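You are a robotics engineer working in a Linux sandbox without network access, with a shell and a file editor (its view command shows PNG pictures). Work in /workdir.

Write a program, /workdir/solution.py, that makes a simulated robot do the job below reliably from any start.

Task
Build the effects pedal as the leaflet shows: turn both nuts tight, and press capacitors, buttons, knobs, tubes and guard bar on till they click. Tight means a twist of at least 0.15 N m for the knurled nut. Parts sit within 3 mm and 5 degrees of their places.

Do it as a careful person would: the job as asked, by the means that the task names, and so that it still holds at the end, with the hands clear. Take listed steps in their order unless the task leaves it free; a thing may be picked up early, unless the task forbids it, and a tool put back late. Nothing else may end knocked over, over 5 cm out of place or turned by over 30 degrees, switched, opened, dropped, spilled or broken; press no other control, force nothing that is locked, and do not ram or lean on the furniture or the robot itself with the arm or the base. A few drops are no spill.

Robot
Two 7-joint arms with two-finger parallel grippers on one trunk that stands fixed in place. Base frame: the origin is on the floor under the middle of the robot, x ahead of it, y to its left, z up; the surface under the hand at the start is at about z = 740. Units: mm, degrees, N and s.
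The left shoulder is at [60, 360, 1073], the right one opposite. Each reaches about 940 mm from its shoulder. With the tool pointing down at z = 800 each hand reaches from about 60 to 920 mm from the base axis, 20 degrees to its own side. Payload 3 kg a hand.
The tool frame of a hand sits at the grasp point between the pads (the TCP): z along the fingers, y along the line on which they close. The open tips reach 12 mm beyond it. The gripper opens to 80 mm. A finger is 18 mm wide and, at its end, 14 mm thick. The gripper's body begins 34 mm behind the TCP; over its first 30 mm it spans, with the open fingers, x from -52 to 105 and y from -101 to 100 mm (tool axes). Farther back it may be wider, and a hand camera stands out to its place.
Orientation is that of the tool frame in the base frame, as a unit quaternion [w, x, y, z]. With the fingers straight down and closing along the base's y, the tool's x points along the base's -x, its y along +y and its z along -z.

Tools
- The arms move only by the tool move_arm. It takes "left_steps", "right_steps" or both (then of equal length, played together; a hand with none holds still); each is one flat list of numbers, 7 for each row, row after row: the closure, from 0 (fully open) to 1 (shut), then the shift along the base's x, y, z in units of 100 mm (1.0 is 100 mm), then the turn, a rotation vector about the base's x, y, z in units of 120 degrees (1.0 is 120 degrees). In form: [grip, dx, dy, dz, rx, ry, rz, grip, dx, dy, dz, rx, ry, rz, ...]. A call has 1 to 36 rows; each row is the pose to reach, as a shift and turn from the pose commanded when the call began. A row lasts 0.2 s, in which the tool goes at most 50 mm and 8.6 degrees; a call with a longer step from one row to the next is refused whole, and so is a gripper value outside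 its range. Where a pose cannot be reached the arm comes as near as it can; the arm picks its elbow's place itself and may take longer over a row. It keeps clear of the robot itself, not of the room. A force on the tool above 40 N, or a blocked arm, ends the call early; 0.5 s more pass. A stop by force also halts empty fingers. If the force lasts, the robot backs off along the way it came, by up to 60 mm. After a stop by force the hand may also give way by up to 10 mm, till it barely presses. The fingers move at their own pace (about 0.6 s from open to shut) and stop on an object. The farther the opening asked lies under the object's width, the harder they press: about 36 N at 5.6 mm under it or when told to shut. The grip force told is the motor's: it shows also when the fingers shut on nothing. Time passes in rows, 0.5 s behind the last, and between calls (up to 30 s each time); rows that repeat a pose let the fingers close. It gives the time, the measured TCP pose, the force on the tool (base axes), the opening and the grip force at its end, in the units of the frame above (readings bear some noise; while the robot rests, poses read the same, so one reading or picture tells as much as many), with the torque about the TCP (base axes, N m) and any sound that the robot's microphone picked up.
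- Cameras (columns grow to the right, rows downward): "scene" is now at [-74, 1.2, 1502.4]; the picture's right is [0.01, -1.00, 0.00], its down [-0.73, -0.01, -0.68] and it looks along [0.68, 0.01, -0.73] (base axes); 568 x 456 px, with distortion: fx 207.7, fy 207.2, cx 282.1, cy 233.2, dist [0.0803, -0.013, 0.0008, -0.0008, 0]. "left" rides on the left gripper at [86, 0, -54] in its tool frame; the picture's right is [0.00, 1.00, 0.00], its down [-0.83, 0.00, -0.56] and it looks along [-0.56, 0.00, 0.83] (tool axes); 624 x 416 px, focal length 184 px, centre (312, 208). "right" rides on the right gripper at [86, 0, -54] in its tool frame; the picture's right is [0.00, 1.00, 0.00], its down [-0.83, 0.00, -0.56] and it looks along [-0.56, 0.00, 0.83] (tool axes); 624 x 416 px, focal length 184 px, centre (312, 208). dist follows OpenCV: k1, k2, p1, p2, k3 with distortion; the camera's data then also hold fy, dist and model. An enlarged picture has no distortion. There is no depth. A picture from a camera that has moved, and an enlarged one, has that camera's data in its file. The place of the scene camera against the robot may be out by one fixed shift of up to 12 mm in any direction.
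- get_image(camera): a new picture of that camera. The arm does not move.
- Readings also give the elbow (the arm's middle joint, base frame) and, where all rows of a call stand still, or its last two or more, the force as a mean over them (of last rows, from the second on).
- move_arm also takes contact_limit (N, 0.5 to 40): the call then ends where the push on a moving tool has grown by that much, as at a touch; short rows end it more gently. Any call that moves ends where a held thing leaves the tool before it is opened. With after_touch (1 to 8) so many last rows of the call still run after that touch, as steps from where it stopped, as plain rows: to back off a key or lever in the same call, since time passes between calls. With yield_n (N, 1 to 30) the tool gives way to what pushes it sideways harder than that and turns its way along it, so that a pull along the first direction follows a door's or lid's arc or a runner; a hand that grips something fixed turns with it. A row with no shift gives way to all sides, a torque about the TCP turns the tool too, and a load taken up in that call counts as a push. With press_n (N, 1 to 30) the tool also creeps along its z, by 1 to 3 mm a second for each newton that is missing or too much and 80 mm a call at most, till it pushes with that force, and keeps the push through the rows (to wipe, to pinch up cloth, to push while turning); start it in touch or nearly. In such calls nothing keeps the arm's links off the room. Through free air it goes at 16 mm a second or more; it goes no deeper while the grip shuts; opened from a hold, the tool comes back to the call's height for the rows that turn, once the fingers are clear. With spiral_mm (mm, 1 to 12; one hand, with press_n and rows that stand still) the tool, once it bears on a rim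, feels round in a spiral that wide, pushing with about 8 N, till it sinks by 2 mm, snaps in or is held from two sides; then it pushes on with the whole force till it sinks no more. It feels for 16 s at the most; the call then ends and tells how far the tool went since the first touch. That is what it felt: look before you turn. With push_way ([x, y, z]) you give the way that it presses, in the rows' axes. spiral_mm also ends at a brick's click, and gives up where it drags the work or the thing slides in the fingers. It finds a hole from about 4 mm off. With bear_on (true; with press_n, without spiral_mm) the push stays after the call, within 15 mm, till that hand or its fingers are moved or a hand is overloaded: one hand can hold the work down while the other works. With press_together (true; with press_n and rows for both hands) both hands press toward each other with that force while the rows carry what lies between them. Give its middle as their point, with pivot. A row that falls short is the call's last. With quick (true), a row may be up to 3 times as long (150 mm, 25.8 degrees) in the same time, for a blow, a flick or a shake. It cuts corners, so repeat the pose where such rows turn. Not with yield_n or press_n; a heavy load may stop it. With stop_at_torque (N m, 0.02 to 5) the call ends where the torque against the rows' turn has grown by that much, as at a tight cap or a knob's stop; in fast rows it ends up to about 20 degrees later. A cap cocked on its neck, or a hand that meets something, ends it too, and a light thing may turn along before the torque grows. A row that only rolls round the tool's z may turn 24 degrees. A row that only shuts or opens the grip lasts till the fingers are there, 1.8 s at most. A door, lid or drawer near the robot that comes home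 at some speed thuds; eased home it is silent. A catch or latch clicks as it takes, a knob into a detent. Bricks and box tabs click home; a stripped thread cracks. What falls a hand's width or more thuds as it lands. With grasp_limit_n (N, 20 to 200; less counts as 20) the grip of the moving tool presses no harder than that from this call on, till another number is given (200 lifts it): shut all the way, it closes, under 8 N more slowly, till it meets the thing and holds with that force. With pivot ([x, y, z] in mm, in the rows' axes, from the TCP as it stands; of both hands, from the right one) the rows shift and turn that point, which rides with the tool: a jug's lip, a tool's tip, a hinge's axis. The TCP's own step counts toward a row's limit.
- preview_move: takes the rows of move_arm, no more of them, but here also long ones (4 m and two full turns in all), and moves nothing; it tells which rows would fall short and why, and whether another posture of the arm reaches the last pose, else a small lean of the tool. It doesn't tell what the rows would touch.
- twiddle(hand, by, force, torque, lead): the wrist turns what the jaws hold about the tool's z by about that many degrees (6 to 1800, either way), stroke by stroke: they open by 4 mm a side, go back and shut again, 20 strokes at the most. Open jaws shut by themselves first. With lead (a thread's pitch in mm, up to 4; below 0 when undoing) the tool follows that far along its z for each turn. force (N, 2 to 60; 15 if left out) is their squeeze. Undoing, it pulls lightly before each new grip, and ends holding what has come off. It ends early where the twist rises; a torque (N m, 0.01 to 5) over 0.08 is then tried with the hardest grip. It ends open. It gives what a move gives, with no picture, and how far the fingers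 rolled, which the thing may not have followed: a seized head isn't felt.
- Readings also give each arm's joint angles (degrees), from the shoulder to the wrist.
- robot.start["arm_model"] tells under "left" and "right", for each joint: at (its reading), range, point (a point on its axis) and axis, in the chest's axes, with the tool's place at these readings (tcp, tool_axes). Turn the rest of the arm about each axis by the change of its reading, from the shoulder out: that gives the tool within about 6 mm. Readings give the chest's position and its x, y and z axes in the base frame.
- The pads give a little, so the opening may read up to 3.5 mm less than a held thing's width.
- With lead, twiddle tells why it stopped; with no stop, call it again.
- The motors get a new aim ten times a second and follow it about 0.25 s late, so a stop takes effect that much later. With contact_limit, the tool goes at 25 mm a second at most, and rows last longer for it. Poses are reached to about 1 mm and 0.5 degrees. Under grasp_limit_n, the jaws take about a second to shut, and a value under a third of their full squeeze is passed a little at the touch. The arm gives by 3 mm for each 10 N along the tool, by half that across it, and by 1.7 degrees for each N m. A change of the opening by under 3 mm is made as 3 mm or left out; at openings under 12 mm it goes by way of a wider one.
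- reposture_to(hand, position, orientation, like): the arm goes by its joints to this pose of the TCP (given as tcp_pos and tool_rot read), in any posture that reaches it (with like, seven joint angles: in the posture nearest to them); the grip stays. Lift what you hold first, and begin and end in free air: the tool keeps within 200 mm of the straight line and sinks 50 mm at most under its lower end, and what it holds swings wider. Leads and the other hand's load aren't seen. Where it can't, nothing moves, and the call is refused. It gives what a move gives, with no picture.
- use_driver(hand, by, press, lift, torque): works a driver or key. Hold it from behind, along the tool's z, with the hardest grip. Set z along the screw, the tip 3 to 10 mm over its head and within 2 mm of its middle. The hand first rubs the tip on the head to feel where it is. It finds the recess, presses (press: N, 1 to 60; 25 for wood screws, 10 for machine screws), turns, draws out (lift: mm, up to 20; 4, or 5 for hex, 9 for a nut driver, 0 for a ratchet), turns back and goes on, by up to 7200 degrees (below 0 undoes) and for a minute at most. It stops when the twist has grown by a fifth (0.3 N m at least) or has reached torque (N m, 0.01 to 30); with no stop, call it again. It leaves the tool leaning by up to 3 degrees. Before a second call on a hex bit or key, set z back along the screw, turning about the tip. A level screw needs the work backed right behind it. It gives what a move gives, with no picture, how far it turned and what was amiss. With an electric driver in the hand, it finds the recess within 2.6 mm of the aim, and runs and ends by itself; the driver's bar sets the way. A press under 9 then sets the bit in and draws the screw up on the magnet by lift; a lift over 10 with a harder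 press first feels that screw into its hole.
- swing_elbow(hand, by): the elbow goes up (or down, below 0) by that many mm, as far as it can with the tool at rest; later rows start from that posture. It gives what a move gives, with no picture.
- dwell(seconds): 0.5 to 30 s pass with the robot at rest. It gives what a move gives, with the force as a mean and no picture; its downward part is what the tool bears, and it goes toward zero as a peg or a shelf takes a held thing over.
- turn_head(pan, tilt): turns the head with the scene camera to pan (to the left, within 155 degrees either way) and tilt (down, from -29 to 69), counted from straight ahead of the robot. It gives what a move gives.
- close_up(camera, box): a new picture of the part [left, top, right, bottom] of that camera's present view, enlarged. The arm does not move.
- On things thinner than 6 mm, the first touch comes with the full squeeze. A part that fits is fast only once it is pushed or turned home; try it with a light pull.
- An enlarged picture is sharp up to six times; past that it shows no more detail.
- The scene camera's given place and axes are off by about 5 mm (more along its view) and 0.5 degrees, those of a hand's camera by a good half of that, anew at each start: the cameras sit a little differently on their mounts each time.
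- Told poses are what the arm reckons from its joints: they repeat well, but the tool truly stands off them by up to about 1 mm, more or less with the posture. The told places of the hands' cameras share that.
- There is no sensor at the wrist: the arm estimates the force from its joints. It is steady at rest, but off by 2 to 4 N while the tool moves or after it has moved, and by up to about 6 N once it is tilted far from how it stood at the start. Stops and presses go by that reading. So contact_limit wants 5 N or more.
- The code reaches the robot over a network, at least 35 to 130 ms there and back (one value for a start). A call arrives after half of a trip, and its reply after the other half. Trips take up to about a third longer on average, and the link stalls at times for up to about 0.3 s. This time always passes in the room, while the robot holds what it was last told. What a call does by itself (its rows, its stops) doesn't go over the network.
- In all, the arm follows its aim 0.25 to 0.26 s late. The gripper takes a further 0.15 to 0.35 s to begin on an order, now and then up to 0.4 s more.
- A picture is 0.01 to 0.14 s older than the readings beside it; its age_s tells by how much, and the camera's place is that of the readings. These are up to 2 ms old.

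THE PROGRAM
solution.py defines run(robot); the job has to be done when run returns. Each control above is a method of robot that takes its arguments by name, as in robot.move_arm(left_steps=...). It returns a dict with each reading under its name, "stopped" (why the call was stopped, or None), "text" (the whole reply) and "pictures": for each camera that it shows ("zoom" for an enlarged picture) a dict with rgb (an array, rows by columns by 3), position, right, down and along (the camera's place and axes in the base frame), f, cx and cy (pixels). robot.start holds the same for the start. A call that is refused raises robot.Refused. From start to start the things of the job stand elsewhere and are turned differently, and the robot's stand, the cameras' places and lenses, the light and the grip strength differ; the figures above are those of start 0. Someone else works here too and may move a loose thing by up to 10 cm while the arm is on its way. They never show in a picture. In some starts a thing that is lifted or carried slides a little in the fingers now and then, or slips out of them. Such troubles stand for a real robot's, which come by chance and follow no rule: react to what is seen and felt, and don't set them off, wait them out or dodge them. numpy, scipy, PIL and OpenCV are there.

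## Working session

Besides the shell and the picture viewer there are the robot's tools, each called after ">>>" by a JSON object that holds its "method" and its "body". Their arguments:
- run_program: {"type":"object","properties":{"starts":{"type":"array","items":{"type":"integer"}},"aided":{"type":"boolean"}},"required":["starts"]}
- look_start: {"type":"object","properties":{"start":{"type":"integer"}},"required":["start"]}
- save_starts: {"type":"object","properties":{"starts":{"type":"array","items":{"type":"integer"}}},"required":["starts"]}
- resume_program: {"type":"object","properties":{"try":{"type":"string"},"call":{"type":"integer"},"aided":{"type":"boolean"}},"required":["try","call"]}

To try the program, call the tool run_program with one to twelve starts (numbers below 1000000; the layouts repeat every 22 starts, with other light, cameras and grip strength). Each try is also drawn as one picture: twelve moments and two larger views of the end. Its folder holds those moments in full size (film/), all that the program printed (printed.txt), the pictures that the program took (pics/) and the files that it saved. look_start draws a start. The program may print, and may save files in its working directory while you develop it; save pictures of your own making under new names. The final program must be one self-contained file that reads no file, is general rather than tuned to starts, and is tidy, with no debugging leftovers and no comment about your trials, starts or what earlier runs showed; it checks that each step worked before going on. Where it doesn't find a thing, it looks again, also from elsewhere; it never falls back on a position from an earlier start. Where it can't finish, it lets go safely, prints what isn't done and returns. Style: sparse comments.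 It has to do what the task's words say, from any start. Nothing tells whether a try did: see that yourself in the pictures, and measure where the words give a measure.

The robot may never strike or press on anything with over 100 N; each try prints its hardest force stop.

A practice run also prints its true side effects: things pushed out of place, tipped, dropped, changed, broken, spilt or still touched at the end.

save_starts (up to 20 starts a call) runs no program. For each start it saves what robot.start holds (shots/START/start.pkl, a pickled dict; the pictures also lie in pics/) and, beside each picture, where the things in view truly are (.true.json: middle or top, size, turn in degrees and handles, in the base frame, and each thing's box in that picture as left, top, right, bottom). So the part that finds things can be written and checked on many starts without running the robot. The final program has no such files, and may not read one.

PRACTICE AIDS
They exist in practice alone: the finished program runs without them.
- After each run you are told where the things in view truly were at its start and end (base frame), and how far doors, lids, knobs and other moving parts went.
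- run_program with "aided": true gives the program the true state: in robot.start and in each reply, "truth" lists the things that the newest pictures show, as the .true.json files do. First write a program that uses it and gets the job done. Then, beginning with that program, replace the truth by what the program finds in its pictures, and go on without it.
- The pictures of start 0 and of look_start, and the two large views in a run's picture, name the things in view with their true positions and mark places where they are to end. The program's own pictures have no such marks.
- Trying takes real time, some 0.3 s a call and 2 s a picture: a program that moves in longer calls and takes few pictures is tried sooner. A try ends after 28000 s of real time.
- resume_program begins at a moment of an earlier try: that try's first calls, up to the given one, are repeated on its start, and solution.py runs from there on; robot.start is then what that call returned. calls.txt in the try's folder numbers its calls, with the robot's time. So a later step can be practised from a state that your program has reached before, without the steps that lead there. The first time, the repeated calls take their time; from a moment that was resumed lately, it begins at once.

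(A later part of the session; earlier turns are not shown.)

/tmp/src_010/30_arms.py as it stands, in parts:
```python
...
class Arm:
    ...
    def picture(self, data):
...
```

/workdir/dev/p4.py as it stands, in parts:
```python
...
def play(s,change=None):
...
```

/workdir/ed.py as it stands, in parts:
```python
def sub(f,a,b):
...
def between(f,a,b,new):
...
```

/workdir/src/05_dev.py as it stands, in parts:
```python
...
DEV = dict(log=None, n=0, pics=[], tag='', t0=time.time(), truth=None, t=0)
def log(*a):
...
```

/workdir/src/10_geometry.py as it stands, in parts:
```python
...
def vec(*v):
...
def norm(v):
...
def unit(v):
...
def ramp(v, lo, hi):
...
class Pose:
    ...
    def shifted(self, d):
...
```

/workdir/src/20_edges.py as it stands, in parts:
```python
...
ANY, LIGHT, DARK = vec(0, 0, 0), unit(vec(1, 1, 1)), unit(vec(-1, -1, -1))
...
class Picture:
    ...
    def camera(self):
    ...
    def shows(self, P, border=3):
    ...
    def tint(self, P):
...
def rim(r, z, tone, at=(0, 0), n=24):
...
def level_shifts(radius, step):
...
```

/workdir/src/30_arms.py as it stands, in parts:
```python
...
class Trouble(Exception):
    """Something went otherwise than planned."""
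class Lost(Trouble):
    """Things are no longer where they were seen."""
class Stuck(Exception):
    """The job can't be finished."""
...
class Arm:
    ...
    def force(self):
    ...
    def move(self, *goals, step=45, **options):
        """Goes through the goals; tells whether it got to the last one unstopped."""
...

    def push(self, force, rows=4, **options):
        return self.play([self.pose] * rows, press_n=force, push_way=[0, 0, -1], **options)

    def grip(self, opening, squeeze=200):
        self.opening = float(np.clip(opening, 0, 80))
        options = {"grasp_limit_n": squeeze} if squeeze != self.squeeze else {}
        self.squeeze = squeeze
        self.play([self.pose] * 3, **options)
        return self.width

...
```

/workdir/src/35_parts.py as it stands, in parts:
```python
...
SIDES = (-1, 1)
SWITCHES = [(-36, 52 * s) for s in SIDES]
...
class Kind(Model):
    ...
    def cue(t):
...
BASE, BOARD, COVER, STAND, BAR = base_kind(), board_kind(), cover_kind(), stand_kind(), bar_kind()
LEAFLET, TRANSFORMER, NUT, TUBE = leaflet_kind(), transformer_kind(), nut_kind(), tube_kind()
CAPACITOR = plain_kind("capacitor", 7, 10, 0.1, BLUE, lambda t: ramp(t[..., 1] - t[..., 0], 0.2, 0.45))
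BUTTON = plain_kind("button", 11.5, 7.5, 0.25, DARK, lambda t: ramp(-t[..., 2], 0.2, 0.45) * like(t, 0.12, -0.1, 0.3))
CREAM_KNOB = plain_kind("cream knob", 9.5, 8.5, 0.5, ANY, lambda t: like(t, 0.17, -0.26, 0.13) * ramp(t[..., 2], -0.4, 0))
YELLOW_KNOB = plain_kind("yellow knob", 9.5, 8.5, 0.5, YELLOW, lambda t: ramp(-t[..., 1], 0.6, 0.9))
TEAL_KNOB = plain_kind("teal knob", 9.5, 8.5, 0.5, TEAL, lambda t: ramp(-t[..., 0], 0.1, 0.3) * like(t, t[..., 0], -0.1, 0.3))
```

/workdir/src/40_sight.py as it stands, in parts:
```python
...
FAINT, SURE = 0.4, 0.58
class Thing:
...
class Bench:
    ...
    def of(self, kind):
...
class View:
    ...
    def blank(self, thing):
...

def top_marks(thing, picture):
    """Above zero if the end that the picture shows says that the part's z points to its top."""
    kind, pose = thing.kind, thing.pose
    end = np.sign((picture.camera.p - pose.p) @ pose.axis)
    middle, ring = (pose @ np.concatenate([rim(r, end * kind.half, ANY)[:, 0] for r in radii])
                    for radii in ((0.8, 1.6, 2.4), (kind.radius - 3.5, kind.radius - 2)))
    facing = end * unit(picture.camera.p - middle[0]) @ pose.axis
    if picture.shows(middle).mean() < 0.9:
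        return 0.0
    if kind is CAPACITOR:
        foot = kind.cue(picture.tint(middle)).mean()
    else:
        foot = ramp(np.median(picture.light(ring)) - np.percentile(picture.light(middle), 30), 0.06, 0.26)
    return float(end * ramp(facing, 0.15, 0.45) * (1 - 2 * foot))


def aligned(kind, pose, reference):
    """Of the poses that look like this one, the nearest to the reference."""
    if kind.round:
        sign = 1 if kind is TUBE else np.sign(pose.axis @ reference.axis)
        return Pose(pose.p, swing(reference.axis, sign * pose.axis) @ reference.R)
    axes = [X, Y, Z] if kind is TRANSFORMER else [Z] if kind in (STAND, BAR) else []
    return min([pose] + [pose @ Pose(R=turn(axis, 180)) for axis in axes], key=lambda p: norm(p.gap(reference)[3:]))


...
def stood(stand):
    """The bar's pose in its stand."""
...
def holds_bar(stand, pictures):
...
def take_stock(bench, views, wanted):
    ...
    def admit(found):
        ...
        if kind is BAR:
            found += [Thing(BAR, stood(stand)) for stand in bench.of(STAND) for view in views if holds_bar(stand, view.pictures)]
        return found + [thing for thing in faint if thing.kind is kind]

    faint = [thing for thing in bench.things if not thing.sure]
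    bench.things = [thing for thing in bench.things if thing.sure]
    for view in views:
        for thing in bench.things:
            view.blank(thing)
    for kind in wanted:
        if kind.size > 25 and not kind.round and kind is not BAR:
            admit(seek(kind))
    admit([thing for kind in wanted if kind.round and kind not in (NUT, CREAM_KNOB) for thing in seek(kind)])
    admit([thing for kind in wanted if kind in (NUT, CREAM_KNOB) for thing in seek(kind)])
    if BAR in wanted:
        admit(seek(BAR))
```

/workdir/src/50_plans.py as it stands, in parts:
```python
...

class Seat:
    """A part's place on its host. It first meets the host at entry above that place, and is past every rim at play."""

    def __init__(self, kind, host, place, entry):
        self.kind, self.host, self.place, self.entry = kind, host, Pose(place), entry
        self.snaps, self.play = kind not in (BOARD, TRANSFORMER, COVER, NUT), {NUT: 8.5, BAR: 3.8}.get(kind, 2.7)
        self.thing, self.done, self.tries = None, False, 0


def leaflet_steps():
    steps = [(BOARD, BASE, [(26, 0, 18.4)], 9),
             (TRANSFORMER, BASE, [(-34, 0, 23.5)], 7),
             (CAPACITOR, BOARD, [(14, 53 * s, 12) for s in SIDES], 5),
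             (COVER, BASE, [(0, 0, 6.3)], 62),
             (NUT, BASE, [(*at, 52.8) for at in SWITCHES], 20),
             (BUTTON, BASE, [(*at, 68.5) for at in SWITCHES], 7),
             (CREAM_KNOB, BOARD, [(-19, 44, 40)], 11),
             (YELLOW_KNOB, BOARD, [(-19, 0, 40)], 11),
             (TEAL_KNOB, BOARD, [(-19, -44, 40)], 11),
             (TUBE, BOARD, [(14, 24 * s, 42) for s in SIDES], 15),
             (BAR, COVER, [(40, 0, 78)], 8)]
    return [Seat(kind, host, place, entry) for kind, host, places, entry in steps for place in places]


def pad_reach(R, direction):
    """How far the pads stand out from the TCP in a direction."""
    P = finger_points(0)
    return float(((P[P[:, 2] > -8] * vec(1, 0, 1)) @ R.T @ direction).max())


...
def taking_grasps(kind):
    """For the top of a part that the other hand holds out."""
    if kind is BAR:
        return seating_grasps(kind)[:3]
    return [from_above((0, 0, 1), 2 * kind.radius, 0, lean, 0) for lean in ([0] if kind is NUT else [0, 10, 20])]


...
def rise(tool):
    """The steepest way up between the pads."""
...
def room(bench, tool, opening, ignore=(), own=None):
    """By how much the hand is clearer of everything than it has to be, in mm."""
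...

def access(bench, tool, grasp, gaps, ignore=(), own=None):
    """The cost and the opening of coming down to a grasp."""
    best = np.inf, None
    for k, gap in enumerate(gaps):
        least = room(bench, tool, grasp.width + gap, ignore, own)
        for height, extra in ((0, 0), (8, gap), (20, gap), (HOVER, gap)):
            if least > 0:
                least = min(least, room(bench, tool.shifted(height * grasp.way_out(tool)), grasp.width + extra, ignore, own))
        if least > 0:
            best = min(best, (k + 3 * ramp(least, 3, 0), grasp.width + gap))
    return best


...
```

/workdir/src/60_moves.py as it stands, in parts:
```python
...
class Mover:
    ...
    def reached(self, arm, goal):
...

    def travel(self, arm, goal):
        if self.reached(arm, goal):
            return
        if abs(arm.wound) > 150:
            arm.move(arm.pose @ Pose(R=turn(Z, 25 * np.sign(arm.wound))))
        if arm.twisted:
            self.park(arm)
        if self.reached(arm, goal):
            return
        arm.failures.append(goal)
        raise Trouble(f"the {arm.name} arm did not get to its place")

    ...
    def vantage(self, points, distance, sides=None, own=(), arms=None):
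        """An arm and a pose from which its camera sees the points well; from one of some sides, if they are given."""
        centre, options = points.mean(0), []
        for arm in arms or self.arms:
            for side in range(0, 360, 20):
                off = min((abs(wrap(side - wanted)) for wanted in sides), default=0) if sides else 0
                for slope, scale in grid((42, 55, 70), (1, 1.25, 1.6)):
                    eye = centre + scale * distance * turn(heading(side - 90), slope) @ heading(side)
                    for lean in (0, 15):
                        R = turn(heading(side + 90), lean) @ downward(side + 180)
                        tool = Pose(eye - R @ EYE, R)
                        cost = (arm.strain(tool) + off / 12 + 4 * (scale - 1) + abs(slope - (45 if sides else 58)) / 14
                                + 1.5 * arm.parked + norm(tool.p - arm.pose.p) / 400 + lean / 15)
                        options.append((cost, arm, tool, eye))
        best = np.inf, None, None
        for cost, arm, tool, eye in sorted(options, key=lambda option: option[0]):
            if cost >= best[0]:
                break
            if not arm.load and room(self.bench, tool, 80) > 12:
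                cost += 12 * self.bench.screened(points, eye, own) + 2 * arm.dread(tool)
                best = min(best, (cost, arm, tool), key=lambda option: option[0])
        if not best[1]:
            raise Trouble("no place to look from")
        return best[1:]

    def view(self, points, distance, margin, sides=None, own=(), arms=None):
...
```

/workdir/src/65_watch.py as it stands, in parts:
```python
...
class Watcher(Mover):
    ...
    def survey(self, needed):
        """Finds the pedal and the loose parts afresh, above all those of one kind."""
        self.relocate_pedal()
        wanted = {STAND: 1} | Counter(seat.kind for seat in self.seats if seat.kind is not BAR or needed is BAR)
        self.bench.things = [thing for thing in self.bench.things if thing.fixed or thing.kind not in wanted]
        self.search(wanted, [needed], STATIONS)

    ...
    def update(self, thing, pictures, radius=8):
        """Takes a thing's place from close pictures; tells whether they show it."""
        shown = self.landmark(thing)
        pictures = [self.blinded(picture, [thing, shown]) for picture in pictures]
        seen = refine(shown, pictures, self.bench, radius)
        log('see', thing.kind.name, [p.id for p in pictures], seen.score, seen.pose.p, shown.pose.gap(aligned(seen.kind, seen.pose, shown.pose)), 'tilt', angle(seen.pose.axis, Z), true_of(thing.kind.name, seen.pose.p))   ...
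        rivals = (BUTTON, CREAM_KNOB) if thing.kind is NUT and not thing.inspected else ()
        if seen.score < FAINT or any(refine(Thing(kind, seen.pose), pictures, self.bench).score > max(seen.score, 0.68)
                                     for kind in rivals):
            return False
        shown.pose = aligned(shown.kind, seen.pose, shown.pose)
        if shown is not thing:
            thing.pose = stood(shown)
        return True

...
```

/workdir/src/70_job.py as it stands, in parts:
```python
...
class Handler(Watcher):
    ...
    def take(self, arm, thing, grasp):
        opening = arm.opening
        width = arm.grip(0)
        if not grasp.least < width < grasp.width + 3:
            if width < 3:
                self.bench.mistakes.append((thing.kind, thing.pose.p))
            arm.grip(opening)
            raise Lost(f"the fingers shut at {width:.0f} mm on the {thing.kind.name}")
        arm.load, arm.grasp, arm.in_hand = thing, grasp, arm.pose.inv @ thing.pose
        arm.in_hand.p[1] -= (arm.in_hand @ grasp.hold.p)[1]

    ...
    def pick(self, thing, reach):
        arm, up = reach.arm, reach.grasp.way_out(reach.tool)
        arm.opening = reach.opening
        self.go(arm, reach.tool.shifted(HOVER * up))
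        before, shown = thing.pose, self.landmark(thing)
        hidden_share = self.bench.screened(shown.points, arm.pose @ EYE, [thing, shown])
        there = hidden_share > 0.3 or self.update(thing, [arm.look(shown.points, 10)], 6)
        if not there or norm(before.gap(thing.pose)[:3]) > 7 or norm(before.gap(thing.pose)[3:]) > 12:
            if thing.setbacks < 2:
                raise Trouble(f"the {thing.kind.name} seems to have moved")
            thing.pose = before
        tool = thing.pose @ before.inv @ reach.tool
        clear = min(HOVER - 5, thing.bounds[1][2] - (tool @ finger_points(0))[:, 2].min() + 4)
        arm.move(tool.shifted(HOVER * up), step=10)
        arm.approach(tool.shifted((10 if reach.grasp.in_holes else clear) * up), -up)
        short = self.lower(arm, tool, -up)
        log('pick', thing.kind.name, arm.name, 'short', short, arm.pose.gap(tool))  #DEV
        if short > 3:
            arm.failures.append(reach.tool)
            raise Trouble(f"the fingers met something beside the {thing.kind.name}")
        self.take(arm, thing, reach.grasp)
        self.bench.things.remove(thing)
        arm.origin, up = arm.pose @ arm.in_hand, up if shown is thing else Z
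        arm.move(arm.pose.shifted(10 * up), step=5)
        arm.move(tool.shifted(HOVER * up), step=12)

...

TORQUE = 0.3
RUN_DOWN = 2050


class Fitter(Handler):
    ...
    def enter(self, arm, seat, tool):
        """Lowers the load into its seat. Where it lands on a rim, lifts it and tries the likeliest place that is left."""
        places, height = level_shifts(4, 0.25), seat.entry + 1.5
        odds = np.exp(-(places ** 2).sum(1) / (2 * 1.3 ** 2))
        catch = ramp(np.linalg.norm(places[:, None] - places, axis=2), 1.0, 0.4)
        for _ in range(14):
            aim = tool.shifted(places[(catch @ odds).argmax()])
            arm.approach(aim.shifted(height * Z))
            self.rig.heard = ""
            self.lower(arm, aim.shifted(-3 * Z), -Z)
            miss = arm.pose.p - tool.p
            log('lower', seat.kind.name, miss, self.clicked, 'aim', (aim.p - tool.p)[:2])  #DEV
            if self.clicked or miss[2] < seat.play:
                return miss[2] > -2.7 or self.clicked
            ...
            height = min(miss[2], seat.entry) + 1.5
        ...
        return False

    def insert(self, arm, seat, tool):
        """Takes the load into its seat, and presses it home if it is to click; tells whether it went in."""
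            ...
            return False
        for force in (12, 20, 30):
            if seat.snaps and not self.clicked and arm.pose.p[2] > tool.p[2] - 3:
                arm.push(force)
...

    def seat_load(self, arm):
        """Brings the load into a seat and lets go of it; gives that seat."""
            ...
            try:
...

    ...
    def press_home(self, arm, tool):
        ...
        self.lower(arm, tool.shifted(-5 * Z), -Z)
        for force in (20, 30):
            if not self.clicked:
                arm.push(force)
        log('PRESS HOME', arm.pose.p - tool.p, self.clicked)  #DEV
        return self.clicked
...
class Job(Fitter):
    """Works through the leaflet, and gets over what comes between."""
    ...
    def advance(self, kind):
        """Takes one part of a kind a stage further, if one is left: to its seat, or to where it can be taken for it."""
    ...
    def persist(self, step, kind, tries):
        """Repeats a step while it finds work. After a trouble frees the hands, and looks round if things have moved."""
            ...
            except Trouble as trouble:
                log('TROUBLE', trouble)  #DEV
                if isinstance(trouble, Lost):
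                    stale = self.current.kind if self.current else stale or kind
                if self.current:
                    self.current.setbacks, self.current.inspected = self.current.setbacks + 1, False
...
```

```bash
cd /workdir && cp -r src src_bak_019 && cat ed.py && cat > /tmp/e1.py <<'E'
from ed import *
between('40','def top_marks(','def aligned(','''def top_marks(thing, picture):
    """Above zero if the end that the picture shows says that the part's z points to its top.
    A capacitor's foot is blue; that of a button or knob has a hole, which doesn't show in deep shade."""
    kind, pose = thing.kind, thing.pose
    end = np.sign((picture.camera.p - pose.p) @ pose.axis)
    inner, outer = (pose @ np.concatenate([rim(0.36 * kind.radius + s * d, end * kind.half, ANY, n=48)[:, 0]
                                           for d in (1, 1.6, 2.2)]) for s in SIDES)
    facing = end * unit(picture.camera.p - inner[0]) @ pose.axis
    if picture.shows(inner).mean() < 0.9:
        return 0.0
    if kind is CAPACITOR:
        foot, lit = kind.cue(picture.tint(inner)).mean(), 1
    else:
        light = picture.light(outer).mean()
        foot, lit = ramp(light - picture.light(inner).mean(), 0.1, 0.28), ramp(light, 1.7, 2.6)
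    return float(end * ramp(facing, 0.15, 0.45) * ((1 - foot) * lit - foot))


''')
sub('40','''        if kind is BAR:
            found += [Thing(BAR, stood(stand)) for stand in bench.of(STAND) for view in views if holds_bar(stand, view.pictures)]
''','')
sub('40','''            view.blank(thing)
    for kind in wanted:
''','''            view.blank(thing)
    if BAR in wanted:
        admit(Thing(BAR, stood(stand)) for stand in bench.of(STAND) if any(holds_bar(stand, v.pictures) for v in views))
    for kind in wanted:
''')
sub('65','''        wanted = {STAND: 1} | Counter(seat.kind for seat in self.seats if seat.kind is not BAR or needed is BAR)
        self.bench.things = [thing for thing in self.bench.things if thing.fixed or thing.kind not in wanted]
''','''        wanted = {STAND: 1} | Counter(seat.kind for seat in self.seats)
        doubted = [Thing(BAR, bar.pose, SURE) for bar in self.bench.of(BAR) if not bar.fixed and needed is not BAR]
        self.bench.things = [thing for thing in self.bench.things if thing.fixed] + doubted
''')
sub('50','''def access(''','''def finger_room(bench, tool):
    """The same for fingers that open or shut there."""
    return min(room(bench, tool, opening) for opening in (0, 27, 54, 80))


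def access(''')
sub('60','room(self.bench, tool, 80) > 12','finger_room(self.bench, tool) > 12')
sub('60','''    def travel(self, arm, goal):
        if self.reached(arm, goal):
''','''    def free_fingers(self, arm):
        """Lifts an empty hand, its fingers still, till they have room to open or shut."""
        opening, arm.opening = arm.opening, arm.width
        poses = [arm.pose.shifted(height * rise(arm.pose)) for height in range(0, 100, 15)]
        pose = next((pose for pose in poses if finger_room(self.bench, pose) > 3), poses[0])
        if pose is not poses[0]:
            arm.move(pose, step=15)
        arm.opening = opening

    def travel(self, arm, goal):
        if not arm.load and abs(arm.opening - arm.width) > 3:
            self.free_fingers(arm)
        if self.reached(arm, goal):
''')
between('50','class Seat:','def pad_reach(','''class Seat:
    """A part's place on its host. The part first meets the host at entry above that place, and is past every rim at play.
    It finds its way in from up to catch aside. The camera takes it for farther off in the hand than it is, by bias."""

    def __init__(self, kind, host, place, entry, play, catch=1.2, bias=0.7):
        self.kind, self.host, self.place = kind, host, Pose(place)
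        self.entry, self.play, self.catch, self.bias = entry, play, catch, bias
        self.snaps = kind not in (BOARD, TRANSFORMER, COVER, NUT)
        self.thing, self.done, self.tries = None, False, 0


def leaflet_steps():
    steps = [(BOARD, BASE, [(26, 0, 18.4)], 9, 2.7, 1.2, 0),
             (TRANSFORMER, BASE, [(-34, 0, 23.5)], 7, 2.7, 1.2, 0),
             (CAPACITOR, BOARD, [(14, 53 * s, 12) for s in SIDES], 5, 2.9, 0.6, 1.1),
             (COVER, BASE, [(0, 0, 6.3)], 62, 2.7, 1.2, 0),
             (NUT, BASE, [(*at, 52.8) for at in SWITCHES], 20, 8.5),
             (BUTTON, BASE, [(*at, 68.5) for at in SWITCHES], 7, 4),
             (CREAM_KNOB, BOARD, [(-19, 44, 40)], 11, 4.5),
             (YELLOW_KNOB, BOARD, [(-19, 0, 40)], 11, 4.5),
             (TEAL_KNOB, BOARD, [(-19, -44, 40)], 11, 4.5),
             (TUBE, BOARD, [(14, 24 * s, 42) for s in SIDES], 15, 4.5),
             (BAR, COVER, [(40, 0, 78)], 8, 4.2, 2.4, 0)]
    return [Seat(kind, host, place, *fit) for kind, host, places, *fit in steps for place in places]


''')
sub('70','''arm.load, arm.grasp, arm.in_hand = thing, grasp, arm.pose.inv @ thing.pose
''','''arm.load, arm.grasp = thing, grasp
        arm.in_hand = aligned(thing.kind, arm.pose.inv @ thing.pose, grasp.hold.inv)
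''')
sub('65','thing.pose = stood(shown)','thing.pose = aligned(BAR, stood(shown), thing.pose)')
sub('70','raise Trouble(f"the fingers met something','raise Lost(f"the fingers met something')
between('70','''        places, height = level_shifts(4, 0.25)''','''            aim = tool.shifted(places''','''        places, height = level_shifts(4, 0.2), seat.entry + 1.5
        off = ((places + seat.bias * unit(tool.R[:, 0] * vec(1, 1, 0))) ** 2).sum(1)
        odds = np.exp(-off / (2 * 0.75 ** 2)) + 0.04 * np.exp(-off / (2 * 1.8 ** 2))
        catch = ramp(np.linalg.norm(places[:, None] - places, axis=2), seat.catch, 0.45 * seat.catch)
        for _ in range(round(16 / seat.catch)):
''')
between('70','''        for force in (12, 20, 30):
            if seat.snaps''','''    def seat_load(''','''        if seat.snaps:
            self.press(arm, tool.p[2] - 3)
        return self.clicked or arm.pose.p[2] > tool.p[2] - 4

''')
sub('70','''    def insert(self''','''    def press(self, arm, bottom):
        """Pushes straight down in steps, then rocks a little, till it clicks or the hand is down at the bottom."""
        start, rest, aim = arm.pose.p, arm.force[2], arm.pose.p
        sways = [0 * X] * 3 + [2 * way for way in (X, -X, Y, -Y)]
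        for _ in range(24):
            if self.clicked or not sways or arm.pose.p[2] < bottom:
                break
            lacking = PRESS - (arm.force[2] - rest)
            step = 0.8 * (start + sways[0] - arm.pose.p)
            step[2] = -np.clip(0.3 * lacking, -2, 1.8)
            if lacking < 3:
                sways.pop(0)
            reply = arm.play([arm.pose.shifted(step)] * 2)
            aim = arm.pose.p if reply["stopped"] else aim + step
            log('pressed', arm.force[2] - rest, arm.pose.p - start, 'aim', aim - start, self.clicked)  #DEV
        if norm(aim - start) > 0:
            arm.move(arm.pose.shifted(arm.pose.p - aim), step=4)

    def insert(self''')
between('70','''        for force in (20, 30):
            if not self.clicked:''','''        log('PRESS HOME''','''        self.press(arm, tool.p[2] - 5)
''')
sub('70','TORQUE = 0.3\n','TORQUE = 0.3\nPRESS = 33\n')
between('30','    def push(self','    def grip(','')
sub('70','''                log('TROUBLE', trouble)  #DEV
''','''                log('TROUBLE', trouble)  #DEV
                DEV['troubles'] = DEV.get('troubles', 0) + 1  #DEV
                if DEV['troubles'] > 9 and step != self.withdraw: raise Stuck('too many troubles')  #DEV
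''')
E
PYTHONPATH=/workdir python /tmp/e1.py; grep -n "def level_shifts" -A5 src/20_edges.py; cat build.py
```

```text
def sub(f,a,b):
    f='/workdir/src/'+[x for x in __import__('os').listdir('/workdir/src') if x.startswith(f)][0]
    s=open(f).read(); assert s.count(a)==1,(f,a,s.count(a)); open(f,'w').write(s.replace(a,b))
def between(f,a,b,new):
    f='/workdir/src/'+[x for x in __import__('os').listdir('/workdir/src') if x.startswith(f)][0]
    s=open(f).read(); assert s.count(a)==1,(f,a,s.count(a)); i=s.index(a); j=s.index(b,i+len(a)) if b else len(s); open(f,'w').write(s[:i]+new+s[j:])
237:def level_shifts(radius, step):
238-    steps = step * np.arange(-int(radius / step), int(radius / step) + 1)
239-    shifts = grid(steps, steps, [0])
240-    return shifts[np.linalg.norm(shifts, axis=1) <= radius + 0.1]
241-
242-
import sys,glob,re
final='--final' in sys.argv
extra=[a for a in sys.argv[1:] if a.endswith('.py')]
out=''
for f in sorted(glob.glob('/workdir/src/*.py')):
    if final and 'dev' in f: continue
    out+=open(f).read()
for f in extra: out+='\n'+open(f).read()
if final: out=''.join(l for l in out.splitlines(True) if '#DEV' not in l)
else: out+="\nDEV['live']=True\n"
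compile(out,'solution.py','exec')
open('/workdir/solution.py','w').write(out); print(len(out.splitlines()),'lines')
```

```bash
cd /workdir && cat > /tmp/e2.py <<'E'
from ed import *
sub('70','start, rest, aim = arm.pose.p, arm.force[2], arm.pose.p','start = aim = arm.pose.p')
sub('70','PRESS - (arm.force[2] - rest)','PRESS - arm.force[2]')
sub('70',"log('pressed', arm.force[2] - rest,","log('pressed', arm.force,")
sub('70','PRESS = 33','PRESS = 35')
E
PYTHONPATH=/workdir python /tmp/e2.py; cat > dev/x_bar.py <<'E'
def work(self):
    self.persist(self.set_up, None, 3)
    for kind in (COVER, BAR):
        if not self.persist(lambda: self.advance(kind), kind, 4):
            raise Stuck(kind.name)
Job.work = work
E
python build.py dev/x_bar.py
```

```text
2503 lines
```

>>> {"method": "run_program", "body": {"starts": [12,14,7,16,10], "aided": true}}

```text
start 12: the program ran to its end; ended at 177 s after 107 calls; force stops 0; side effects: none; picture: runs/020_start12/film.png
truly, at the start (base frame, mm): circuit board middle [625.0, 224.0, 770.0], turned -173.0 degrees; transformer middle [621.0, -67.0, 761.0], turned -3.0 degrees; pedal cover middle [790.0, 235.0, 772.0], turned -90.0 degrees; blue capacitor middle [870.0, -260.0, 756.0], turned -6.0 degrees; blue capacitor middle [662.0, -117.0, 756.0], turned -92.0 degrees; knurled nut middle [605.0, 114.0, 754.0], turned -94.0 degrees; knurled nut middle [753.0, -265.0, 754.0], turned 62.0 degrees; foot button middle [821.0, 108.0, 756.0], turned 156.0 degrees; foot button middle [807.0, -211.0, 756.0], turned -161.0 degrees; cream knob middle [668.0, -169.0, 757.0], turned -12.0 degrees; yellow knob middle [597.0, -260.0, 757.0], turned -91.0 degrees; teal knob middle [685.0, 119.0,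 757.0], turned 11.0 degrees; amplifier tube middle [812.0, -136.0, 759.0], turned 143.0 degrees; amplifier tube middle [589.0, -221.0, 759.0], turned 21.0 degrees; guard bar middle [840.0, -240.0, 783.0], turned -90.0 degrees; pedal base middle [755.0, -10.0, 783.0], turned -90.0 degrees
truly, at the end (base frame, mm): circuit board middle [625.0, 224.0, 770.0], turned -173.0 degrees; transformer middle [621.0, -67.0, 761.0], turned -3.0 degrees; pedal cover middle [756.0, -9.0, 778.0], turned -90.0 degrees; blue capacitor middle [871.0, -260.0, 756.0], turned -6.0 degrees; blue capacitor middle [662.0, -117.0, 756.0], turned -92.0 degrees; knurled nut middle [605.0, 114.0, 754.0], turned -94.0 degrees; knurled nut middle [753.0, -265.0, 754.0], turned 62.0 degrees; foot button middle [821.0, 108.0, 756.0], turned 156.0 degrees; foot button middle [807.0, -211.0, 756.0], turned -161.0 degrees; cream knob middle [668.0, -169.0, 757.0], turned -12.0 degrees; yellow knob middle [597.0, -260.0, 757.0], turned -91.0 degrees; teal knob middle [685.0, 119.0, 757.0], turned 11.0 degrees; amplifier tube middle [812.0, -136.0, 759.0], turned 143.0 degrees; amplifier tube middle [589.0, -221.0, 759.0], turned 21.0 degrees; guard bar middle [796.0, -10.0, 827.0], turned -90.0 degrees
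Not done: circuit board, transformer, capacitor, capacitor, nut, nut, button, button, cream knob, yellow knob, teal knob, tube, tube

start 14: the program ran to its end; ended at 196 s after 122 calls; force stops 0; side effects: none; picture: runs/020_start14/film.png
truly, at the start (base frame, mm): circuit board middle [500.0, 235.0, 778.0], turned -90.0 degrees; transformer middle [426.0, 60.0, 761.0], turned 135.0 degrees; pedal cover middle [640.0, 235.0, 772.0], turned -90.0 degrees; blue capacitor middle [557.0, 128.0, 756.0], turned 40.0 degrees; blue capacitor middle [639.0, -190.0, 756.0], turned 91.0 degrees; knurled nut middle [457.0, 120.0, 754.0], turned -40.0 degrees; knurled nut middle [704.0, -94.0, 754.0], turned 100.0 degrees; foot button middle [428.0, -43.0, 756.0], turned 3.0 degrees; foot button middle [703.0, -8.0, 756.0], turned -161.0 degrees; cream knob middle [731.0, -226.0, 757.0], turned 178.0 degrees; yellow knob middle [416.0, -233.0, 757.0], turned -129.0 degrees; teal knob middle [732.0, 129.0, 757.0], turned -60.0 degrees; amplifier tube middle [591.0, -241.0, 759.0], turned 3.0 degrees; amplifier tube middle [498.0, -247.0, 759.0], turned 88.0 degrees; guard bar middle [690.0, -240.0, 783.0], turned -90.0 degrees; pedal base middle [605.0, -10.0, 783.0], turned -90.0 degrees
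truly, at the end (base frame, mm): circuit board middle [500.0, 235.0, 778.0], turned -90.0 degrees; transformer middle [426.0, 60.0, 761.0], turned 135.0 degrees; pedal cover middle [606.0, -10.0, 778.0], turned -90.0 degrees; blue capacitor middle [557.0, 128.0, 756.0], turned 40.0 degrees; blue capacitor middle [639.0, -190.0, 756.0], turned 91.0 degrees; knurled nut middle [457.0, 120.0, 754.0], turned -40.0 degrees; knurled nut middle [704.0, -94.0, 754.0], turned 100.0 degrees; foot button middle [428.0, -43.0, 756.0], turned 3.0 degrees; foot button middle [703.0, -8.0, 756.0], turned -161.0 degrees; cream knob middle [731.0, -226.0, 757.0], turned 178.0 degrees; yellow knob middle [416.0, -233.0, 757.0], turned -129.0 degrees; teal knob middle [732.0, 129.0, 757.0], turned -60.0 degrees; amplifier tube middle [591.0, -241.0, 759.0], turned 3.0 degrees; amplifier tube middle [498.0, -247.0, 759.0], turned 88.0 degrees; guard bar middle [646.0, -10.0, 827.0], turned -90.0 degrees; teal t-shirt middle [879.0, 482.0, 783.0], its own corners (two of the hem, then the upper outer ends) [[971.0, 492.0, 743.0], [868.0, 467.0, 743.0], [962.0, 594.0, 755.0], [947.0, 423.0, 741.0]], the middle of its top edge [769.0, 514.0, 745.0], 12% lying open
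Not done: circuit board, transformer, capacitor, capacitor, nut, nut, button, button, cream knob, yellow knob, teal knob, tube, tube

start 7: the program ran to its end; ended at 143 s after 87 calls; force stops 0; side effects: none; picture: runs/020_start7/film.png
truly, at the start (base frame, mm): circuit board middle [550.0, 235.0, 778.0], turned -90.0 degrees; transformer middle [593.0, -156.0, 761.0], turned 175.0 degrees; pedal cover middle [701.0, 272.0, 772.0], turned 138.0 degrees; blue capacitor middle [762.0, -76.0, 756.0], turned 156.0 degrees; blue capacitor middle [566.0, 75.0, 756.0], turned 6.0 degrees; knurled nut middle [475.0, -62.0, 754.0], turned 114.0 degrees; knurled nut middle [596.0, -203.0, 754.0], turned 37.0 degrees; foot button middle [488.0, 130.0, 756.0], turned -64.0 degrees; foot button middle [507.0, -142.0, 756.0], turned 54.0 degrees; cream knob middle [442.0, -185.0, 749.0], turned 79.0 degrees; yellow knob middle [445.0, -348.0, 749.0], turned -73.0 degrees; teal knob middle [518.0, -10.0, 757.0], turned 45.0 degrees; amplifier tube middle [668.0, -254.0, 759.0], turned -110.0 degrees; amplifier tube middle [799.0, -277.0, 759.0], turned -1.0 degrees; guard bar middle [740.0, -240.0, 783.0], turned -90.0 degrees; pedal base middle [655.0, -10.0, 783.0], turned -90.0 degrees
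truly, at the end (base frame, mm): circuit board middle [550.0, 235.0, 778.0], turned -90.0 degrees; transformer middle [593.0, -156.0, 761.0], turned 175.0 degrees; pedal cover middle [656.0, -10.0, 778.0], turned -90.0 degrees; blue capacitor middle [762.0, -76.0, 756.0], turned 156.0 degrees; blue capacitor middle [566.0, 75.0, 756.0], turned 6.0 degrees; knurled nut middle [475.0, -62.0, 754.0], turned 114.0 degrees; knurled nut middle [596.0, -203.0, 754.0], turned 37.0 degrees; foot button middle [488.0, 130.0, 756.0], turned -64.0 degrees; foot button middle [507.0, -142.0, 756.0], turned 54.0 degrees; cream knob middle [442.0, -185.0, 749.0], turned 79.0 degrees; yellow knob middle [445.0, -348.0, 749.0], turned -73.0 degrees; teal knob middle [518.0, -10.0, 757.0], turned 45.0 degrees; amplifier tube middle [668.0, -254.0, 759.0], turned -110.0 degrees; amplifier tube middle [799.0, -277.0, 759.0], turned -1.0 degrees; guard bar middle [696.0, -10.0, 827.0], turned -90.0 degrees; teal t-shirt middle [929.0, 482.0, 783.0], its own corners (two of the hem, then the upper outer ends) [[1021.0, 492.0, 743.0], [918.0, 467.0, 743.0], [1012.0, 594.0, 755.0], [997.0, 423.0, 741.0]], the middle of its top edge [819.0, 514.0, 745.0], 12% lying open
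Not done: circuit board, transformer, capacitor, capacitor, nut, nut, button, button, cream knob, yellow knob, teal knob, tube, tube

start 16: the program ran to its end; ended at 219 s after 135 calls; force stops 0; side effects: none; picture: runs/020_start16/film.png
truly, at the start (base frame, mm): circuit board middle [600.0, 285.0, 778.0], turned -90.0 degrees; transformer middle [566.0, 164.0, 761.0], turned 81.0 degrees; pedal cover middle [744.0, 319.0, 772.0], turned 139.0 degrees; blue capacitor middle [839.0, -88.0, 756.0], turned 39.0 degrees; blue capacitor middle [813.0, -33.0, 756.0], turned -149.0 degrees; knurled nut middle [582.0, -148.0, 754.0], turned -102.0 degrees; knurled nut middle [517.0, 115.0, 754.0], turned 79.0 degrees; foot button middle [598.0, -60.0, 756.0], turned 147.0 degrees; foot button middle [822.0, 37.0, 756.0], turned 65.0 degrees; cream knob middle [530.0, -191.0, 757.0], turned 8.0 degrees; yellow knob middle [749.0, -165.0, 757.0], turned -84.0 degrees; teal knob middle [694.0, -148.0, 757.0], turned -180.0 degrees; amplifier tube middle [518.0, -129.0, 759.0], turned -29.0 degrees; amplifier tube middle [590.0, -13.0, 759.0], turned -127.0 degrees; guard bar middle [790.0, -190.0, 783.0], turned -90.0 degrees; pedal base middle [705.0, 40.0, 783.0], turned -90.0 degrees
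truly, at the end (base frame, mm): circuit board middle [600.0, 285.0, 778.0], turned -90.0 degrees; transformer middle [566.0, 164.0, 761.0], turned 81.0 degrees; pedal cover middle [705.0, 40.0, 778.0], turned -90.0 degrees; blue capacitor middle [839.0, -88.0, 756.0], turned 39.0 degrees; blue capacitor middle [814.0, -33.0, 756.0], turned -148.0 degrees; knurled nut middle [582.0, -148.0, 754.0], turned -102.0 degrees; knurled nut middle [517.0, 115.0, 754.0], turned 79.0 degrees; foot button middle [598.0, -60.0, 756.0], turned 147.0 degrees; foot button middle [822.0, 37.0, 756.0], turned 65.0 degrees; cream knob middle [530.0, -191.0, 757.0], turned 8.0 degrees; yellow knob middle [749.0, -165.0, 757.0], turned -84.0 degrees; teal knob middle [694.0, -148.0, 757.0], turned -180.0 degrees; amplifier tube middle [518.0, -129.0, 759.0], turned -29.0 degrees; amplifier tube middle [590.0, -13.0, 759.0], turned -127.0 degrees; guard bar middle [745.0, 40.0, 827.0], turned -90.0 degrees
Not done: circuit board, transformer, capacitor, capacitor, nut, nut, button, button, cream knob, yellow knob, teal knob, tube, tube

start 10: the program ran to its end; ended at 173 s after 113 calls; force stops 0; side effects: none; picture: runs/020_start10/film.png
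truly, at the start (base frame, mm): circuit board middle [606.0, 185.0, 770.0], turned -63.0 degrees; transformer middle [756.0, 224.0, 761.0], turned -105.0 degrees; pedal cover middle [822.0, 339.0, 772.0], turned -176.0 degrees; blue capacitor middle [658.0, 90.0, 756.0], turned -4.0 degrees; blue capacitor middle [892.0, -90.0, 756.0], turned -31.0 degrees; knurled nut middle [729.0, -54.0, 754.0], turned 161.0 degrees; knurled nut middle [567.0, 51.0, 754.0], turned 19.0 degrees; foot button middle [627.0, -41.0, 756.0], turned 35.0 degrees; foot button middle [622.0, 72.0, 756.0], turned -178.0 degrees; cream knob middle [863.0, 155.0, 757.0], turned 161.0 degrees; yellow knob middle [809.0, -102.0, 757.0], turned 172.0 degrees; teal knob middle [546.0, -109.0, 749.0], turned -75.0 degrees; amplifier tube middle [580.0, -22.0, 759.0], turned 110.0 degrees; amplifier tube middle [659.0, -150.0, 759.0], turned -170.0 degrees; guard bar middle [840.0, -140.0, 783.0], turned -90.0 degrees; pedal base middle [755.0, 90.0, 783.0], turned -90.0 degrees
truly, at the end (base frame, mm): circuit board middle [606.0, 185.0, 770.0], turned -63.0 degrees; transformer middle [756.0, 224.0, 761.0], turned -105.0 degrees; pedal cover middle [756.0, 91.0, 778.0], turned -90.0 degrees; blue capacitor middle [658.0, 90.0, 756.0], turned -4.0 degrees; blue capacitor middle [892.0, -90.0, 756.0], turned -31.0 degrees; knurled nut middle [729.0, -54.0, 754.0], turned 161.0 degrees; knurled nut middle [567.0, 51.0, 754.0], turned 19.0 degrees; foot button middle [627.0, -41.0, 756.0], turned 35.0 degrees; foot button middle [622.0, 72.0, 756.0], turned -178.0 degrees; cream knob middle [863.0, 155.0, 757.0], turned 161.0 degrees; yellow knob middle [809.0, -102.0, 757.0], turned 172.0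 degrees; teal knob middle [546.0, -109.0, 749.0], turned -75.0 degrees; amplifier tube middle [580.0, -22.0, 759.0], turned 110.0 degrees; amplifier tube middle [659.0, -149.0, 759.0], turned -170.0 degrees; guard bar middle [796.0, 91.0, 827.0], turned -90.0 degrees
Not done: circuit board, transformer, capacitor, capacitor, nut, nut, button, button, cream knob, yellow knob, teal knob, tube, tube
```

```bash
cd /workdir; for s in 12 14 7 16 10; do echo "== $s"; r=020_start$s; n=$(grep -an "PLAN guard" runs/$r/log.txt | head -1 | cut -d: -f1); tail -n +$n runs/$r/log.txt | grep -a "^lower\|^pressed\|DONE\|TROUBLE\|CARRY\|PRESS\|BUG\|tight" | cut -c1-150 | head -32; done
```

```text
== 12
lower guard bar [0.9 0.7 2.5] False aim [0. 0.]
pressed [-1.9 -1.4  1.8] [0. 0. 0.] aim [ 0.   0.  -1.8] False
pressed [-2.2 -1.6  3.1] [ 0.1  0.  -0.1] aim [ 0.   0.  -3.6] False
pressed [-3.4 -2.1  6.4] [ 0.2  0.  -0.1] aim [-0.1  0.  -5.4] False
pressed [-1.5 -1.6  8.2] [ 0.2  0.1 -0.2] aim [-0.2  0.  -7.2] False
pressed [-2.8 -2.2 11.2] [ 0.3  0.2 -0.2] aim [-0.4 -0.1 -9. ] False
pressed [-3.1 -1.2 12.6] [ 0.3  0.1 -0.2] aim [ -0.6  -0.2 -10.8] False
pressed [-4.4 -1.7 15. ] [ 0.5  0.2 -0.3] aim [ -0.9  -0.3 -12.6] False
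pressed [-3.2 -2.1 17.8] [ 0.6  0.  -0.4] aim [ -1.3  -0.5 -14.4] False
pressed [-1.6 -2.  19.7] [ 0.1 -0.1 -1.3] aim [ -1.8  -0.5 -16.2] True
DONE guard bar TRUE d [ 1.1  0.7 -6.9] tilt 0 yaw -90.0 t 172.4
== 14
lower guard bar [ 0.6 -0.   2.4] False aim [0. 0.]
pressed [ 0.9 -1.4  5.1] [0.1 0.1 0. ] aim [ 0.   0.  -1.8] False
pressed [ 0.3 -1.9  7. ] [ 0.3  0.2 -0.1] aim [-0.1 -0.1 -3.6] False
pressed [-0.6 -1.  10.2] [ 0.3  0.2 -0.1] aim [-0.3 -0.2 -5.4] False
pressed [ 0.1 -1.5 13.1] [ 0.3  0.2 -0.2] aim [-0.6 -0.4 -7.2] False
pressed [-1.5 -2.6 16.8] [ 0.5  0.4 -0.3] aim [-0.8 -0.6 -9. ] False
pressed [-1.5 -1.3 18. ] [ 0.5  0.4 -0.3] aim [ -1.2  -0.9 -10.8] False
pressed [-0.2 -1.3 20.5] [ 0.4  0.4 -0.4] aim [ -1.6  -1.2 -12.6] False
pressed [-2.1 -1.4 21.9] [ 0.   0.  -1.7] aim [ -1.9  -1.5 -14.4] True
DONE guard bar TRUE d [ 0.8  0.2 -6.8] tilt 0 yaw -90.0 t 191.6
== 7
lower guard bar [0.3 0.3 2.8] False aim [0. 0.]
pressed [-0.8 -0.7  2.9] [ 0.   0.1 -0.1] aim [ 0.   0.  -1.8] False
pressed [-1.6 -1.2  4.5] [ 0.1  0.2 -0.1] aim [ 0.  -0.1 -3.6] False
pressed [-2.9 -2.   7.9] [ 0.2  0.3 -0.2] aim [-0.1 -0.2 -5.4] False
pressed [-1.4 -0.5 10.4] [ 0.1  0.2 -0.2] aim [-0.2 -0.5 -7.2] False
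pressed [-2.7 -1.4 13.7] [ 0.2  0.3 -0.3] aim [-0.3 -0.6 -9. ] False
pressed [-3.6 -1.8 15.5] [ 0.3  0.3 -0.4] aim [ -0.5  -0.9 -10.8] False
pressed [-3.6 -1.5 18. ] [ 0.9  0.6 -1.3] aim [ -0.7  -1.1 -12.6] False
pressed [-4.1 -1.  19.5] [ 0.   0.  -2.3] aim [ -1.4  -1.6 -14.4] True
DONE guard bar TRUE d [ 0.4 -0.  -6.8] tilt 0 yaw -90.0 t 139.4
== 16
lower guard bar [0.2 0.5 3.2] False aim [0. 0.]
pressed [-0.9  2.7  1.6] [ 0.1 -0.1 -0.1] aim [ 0.   0.  -1.8] False
pressed [-0.9  2.6  4.5] [-0.2  0.  -0.1] aim [-0.1  0.1 -3.6] False
pressed [-1.6  2.   7.4] [ 0.   0.  -0.2] aim [ 0.1  0.1 -5.4] False
pressed [-2.9  0.8 10.6] [ 0.2  0.  -0.2] aim [ 0.1  0.1 -7.2] False
pressed [-1.6  0.9 13.2] [ 0.3  0.  -0.3] aim [-0.1  0.1 -9. ] False
pressed [-2.2  0.8 14.7] [ 0.3  0.  -0.3] aim [ -0.3   0.1 -10.8] False
pressed [-3.3 -0.2 17.2] [ 0.5  0.1 -0.5] aim [ -0.6   0.1 -12.6] False
pressed [-1.2  1.  19.7] [ 0.6 -0.1 -0.7] aim [ -1.    0.  -14.4] False
pressed [-1.   1.2 19. ] [ 0.4 -0.2 -2.7] aim [ -1.4   0.1 -16.2] True
DONE guard bar TRUE d [ 0.1 -0.5 -6.8] tilt 0 yaw -90.0 t 214.5
== 10
lower guard bar [0.7 0.4 2.5] False aim [0. 0.]
pressed [-0.7 -1.1  3.6] [ 0.   0.1 -0.1] aim [ 0.   0.  -1.8] False
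pressed [-1.3 -1.8  5.3] [ 0.1  0.2 -0.1] aim [ 0.  -0.1 -3.6] False
pressed [-2.3 -2.7  7.8] [ 0.2  0.3 -0.1] aim [-0.1 -0.2 -5.4] False
pressed [ 0.2 -0.9 10. ] [ 0.1  0.2 -0.2] aim [-0.2 -0.5 -7.2] False
pressed [-0.3 -1.5 12.7] [ 0.   0.3 -0.2] aim [-0.3 -0.6 -9. ] False
pressed [-0.9 -2.3 14.2] [ 0.1  0.4 -0.2] aim [ -0.3  -0.9 -10.8] False
pressed [-0.9 -1.  16.3] [ 0.1  0.3 -0.3] aim [ -0.4  -1.2 -12.6] False
pressed [-1.7 -2.  19.2] [ 0.2  0.3 -0.3] aim [ -0.5  -1.4 -14.4] False
pressed [-4.2 -3.4 20.7] [ 0.3  0.2 -1.4] aim [ -0.6  -1.7 -16.2] True
DONE guard bar TRUE d [ 0.6  0.1 -6.7] tilt 0 yaw -90.0 t 168.2
```

```bash
cd /workdir && cat > /tmp/e2.py <<'E'
from ed import *
sub('70','np.clip(0.3 * lacking, -2, 1.8)','np.clip(0.7 * lacking, -3, 3)')
sub('70','        if norm(aim - start) > 0:\n            arm.move(arm.pose.shifted(arm.pose.p - aim), step=4)','        if aim is not start:\n            arm.move(arm.pose.shifted(arm.pose.p - aim), step=6)')
E
PYTHONPATH=/workdir python /tmp/e2.py; python build.py
```

```text
2496 lines
```

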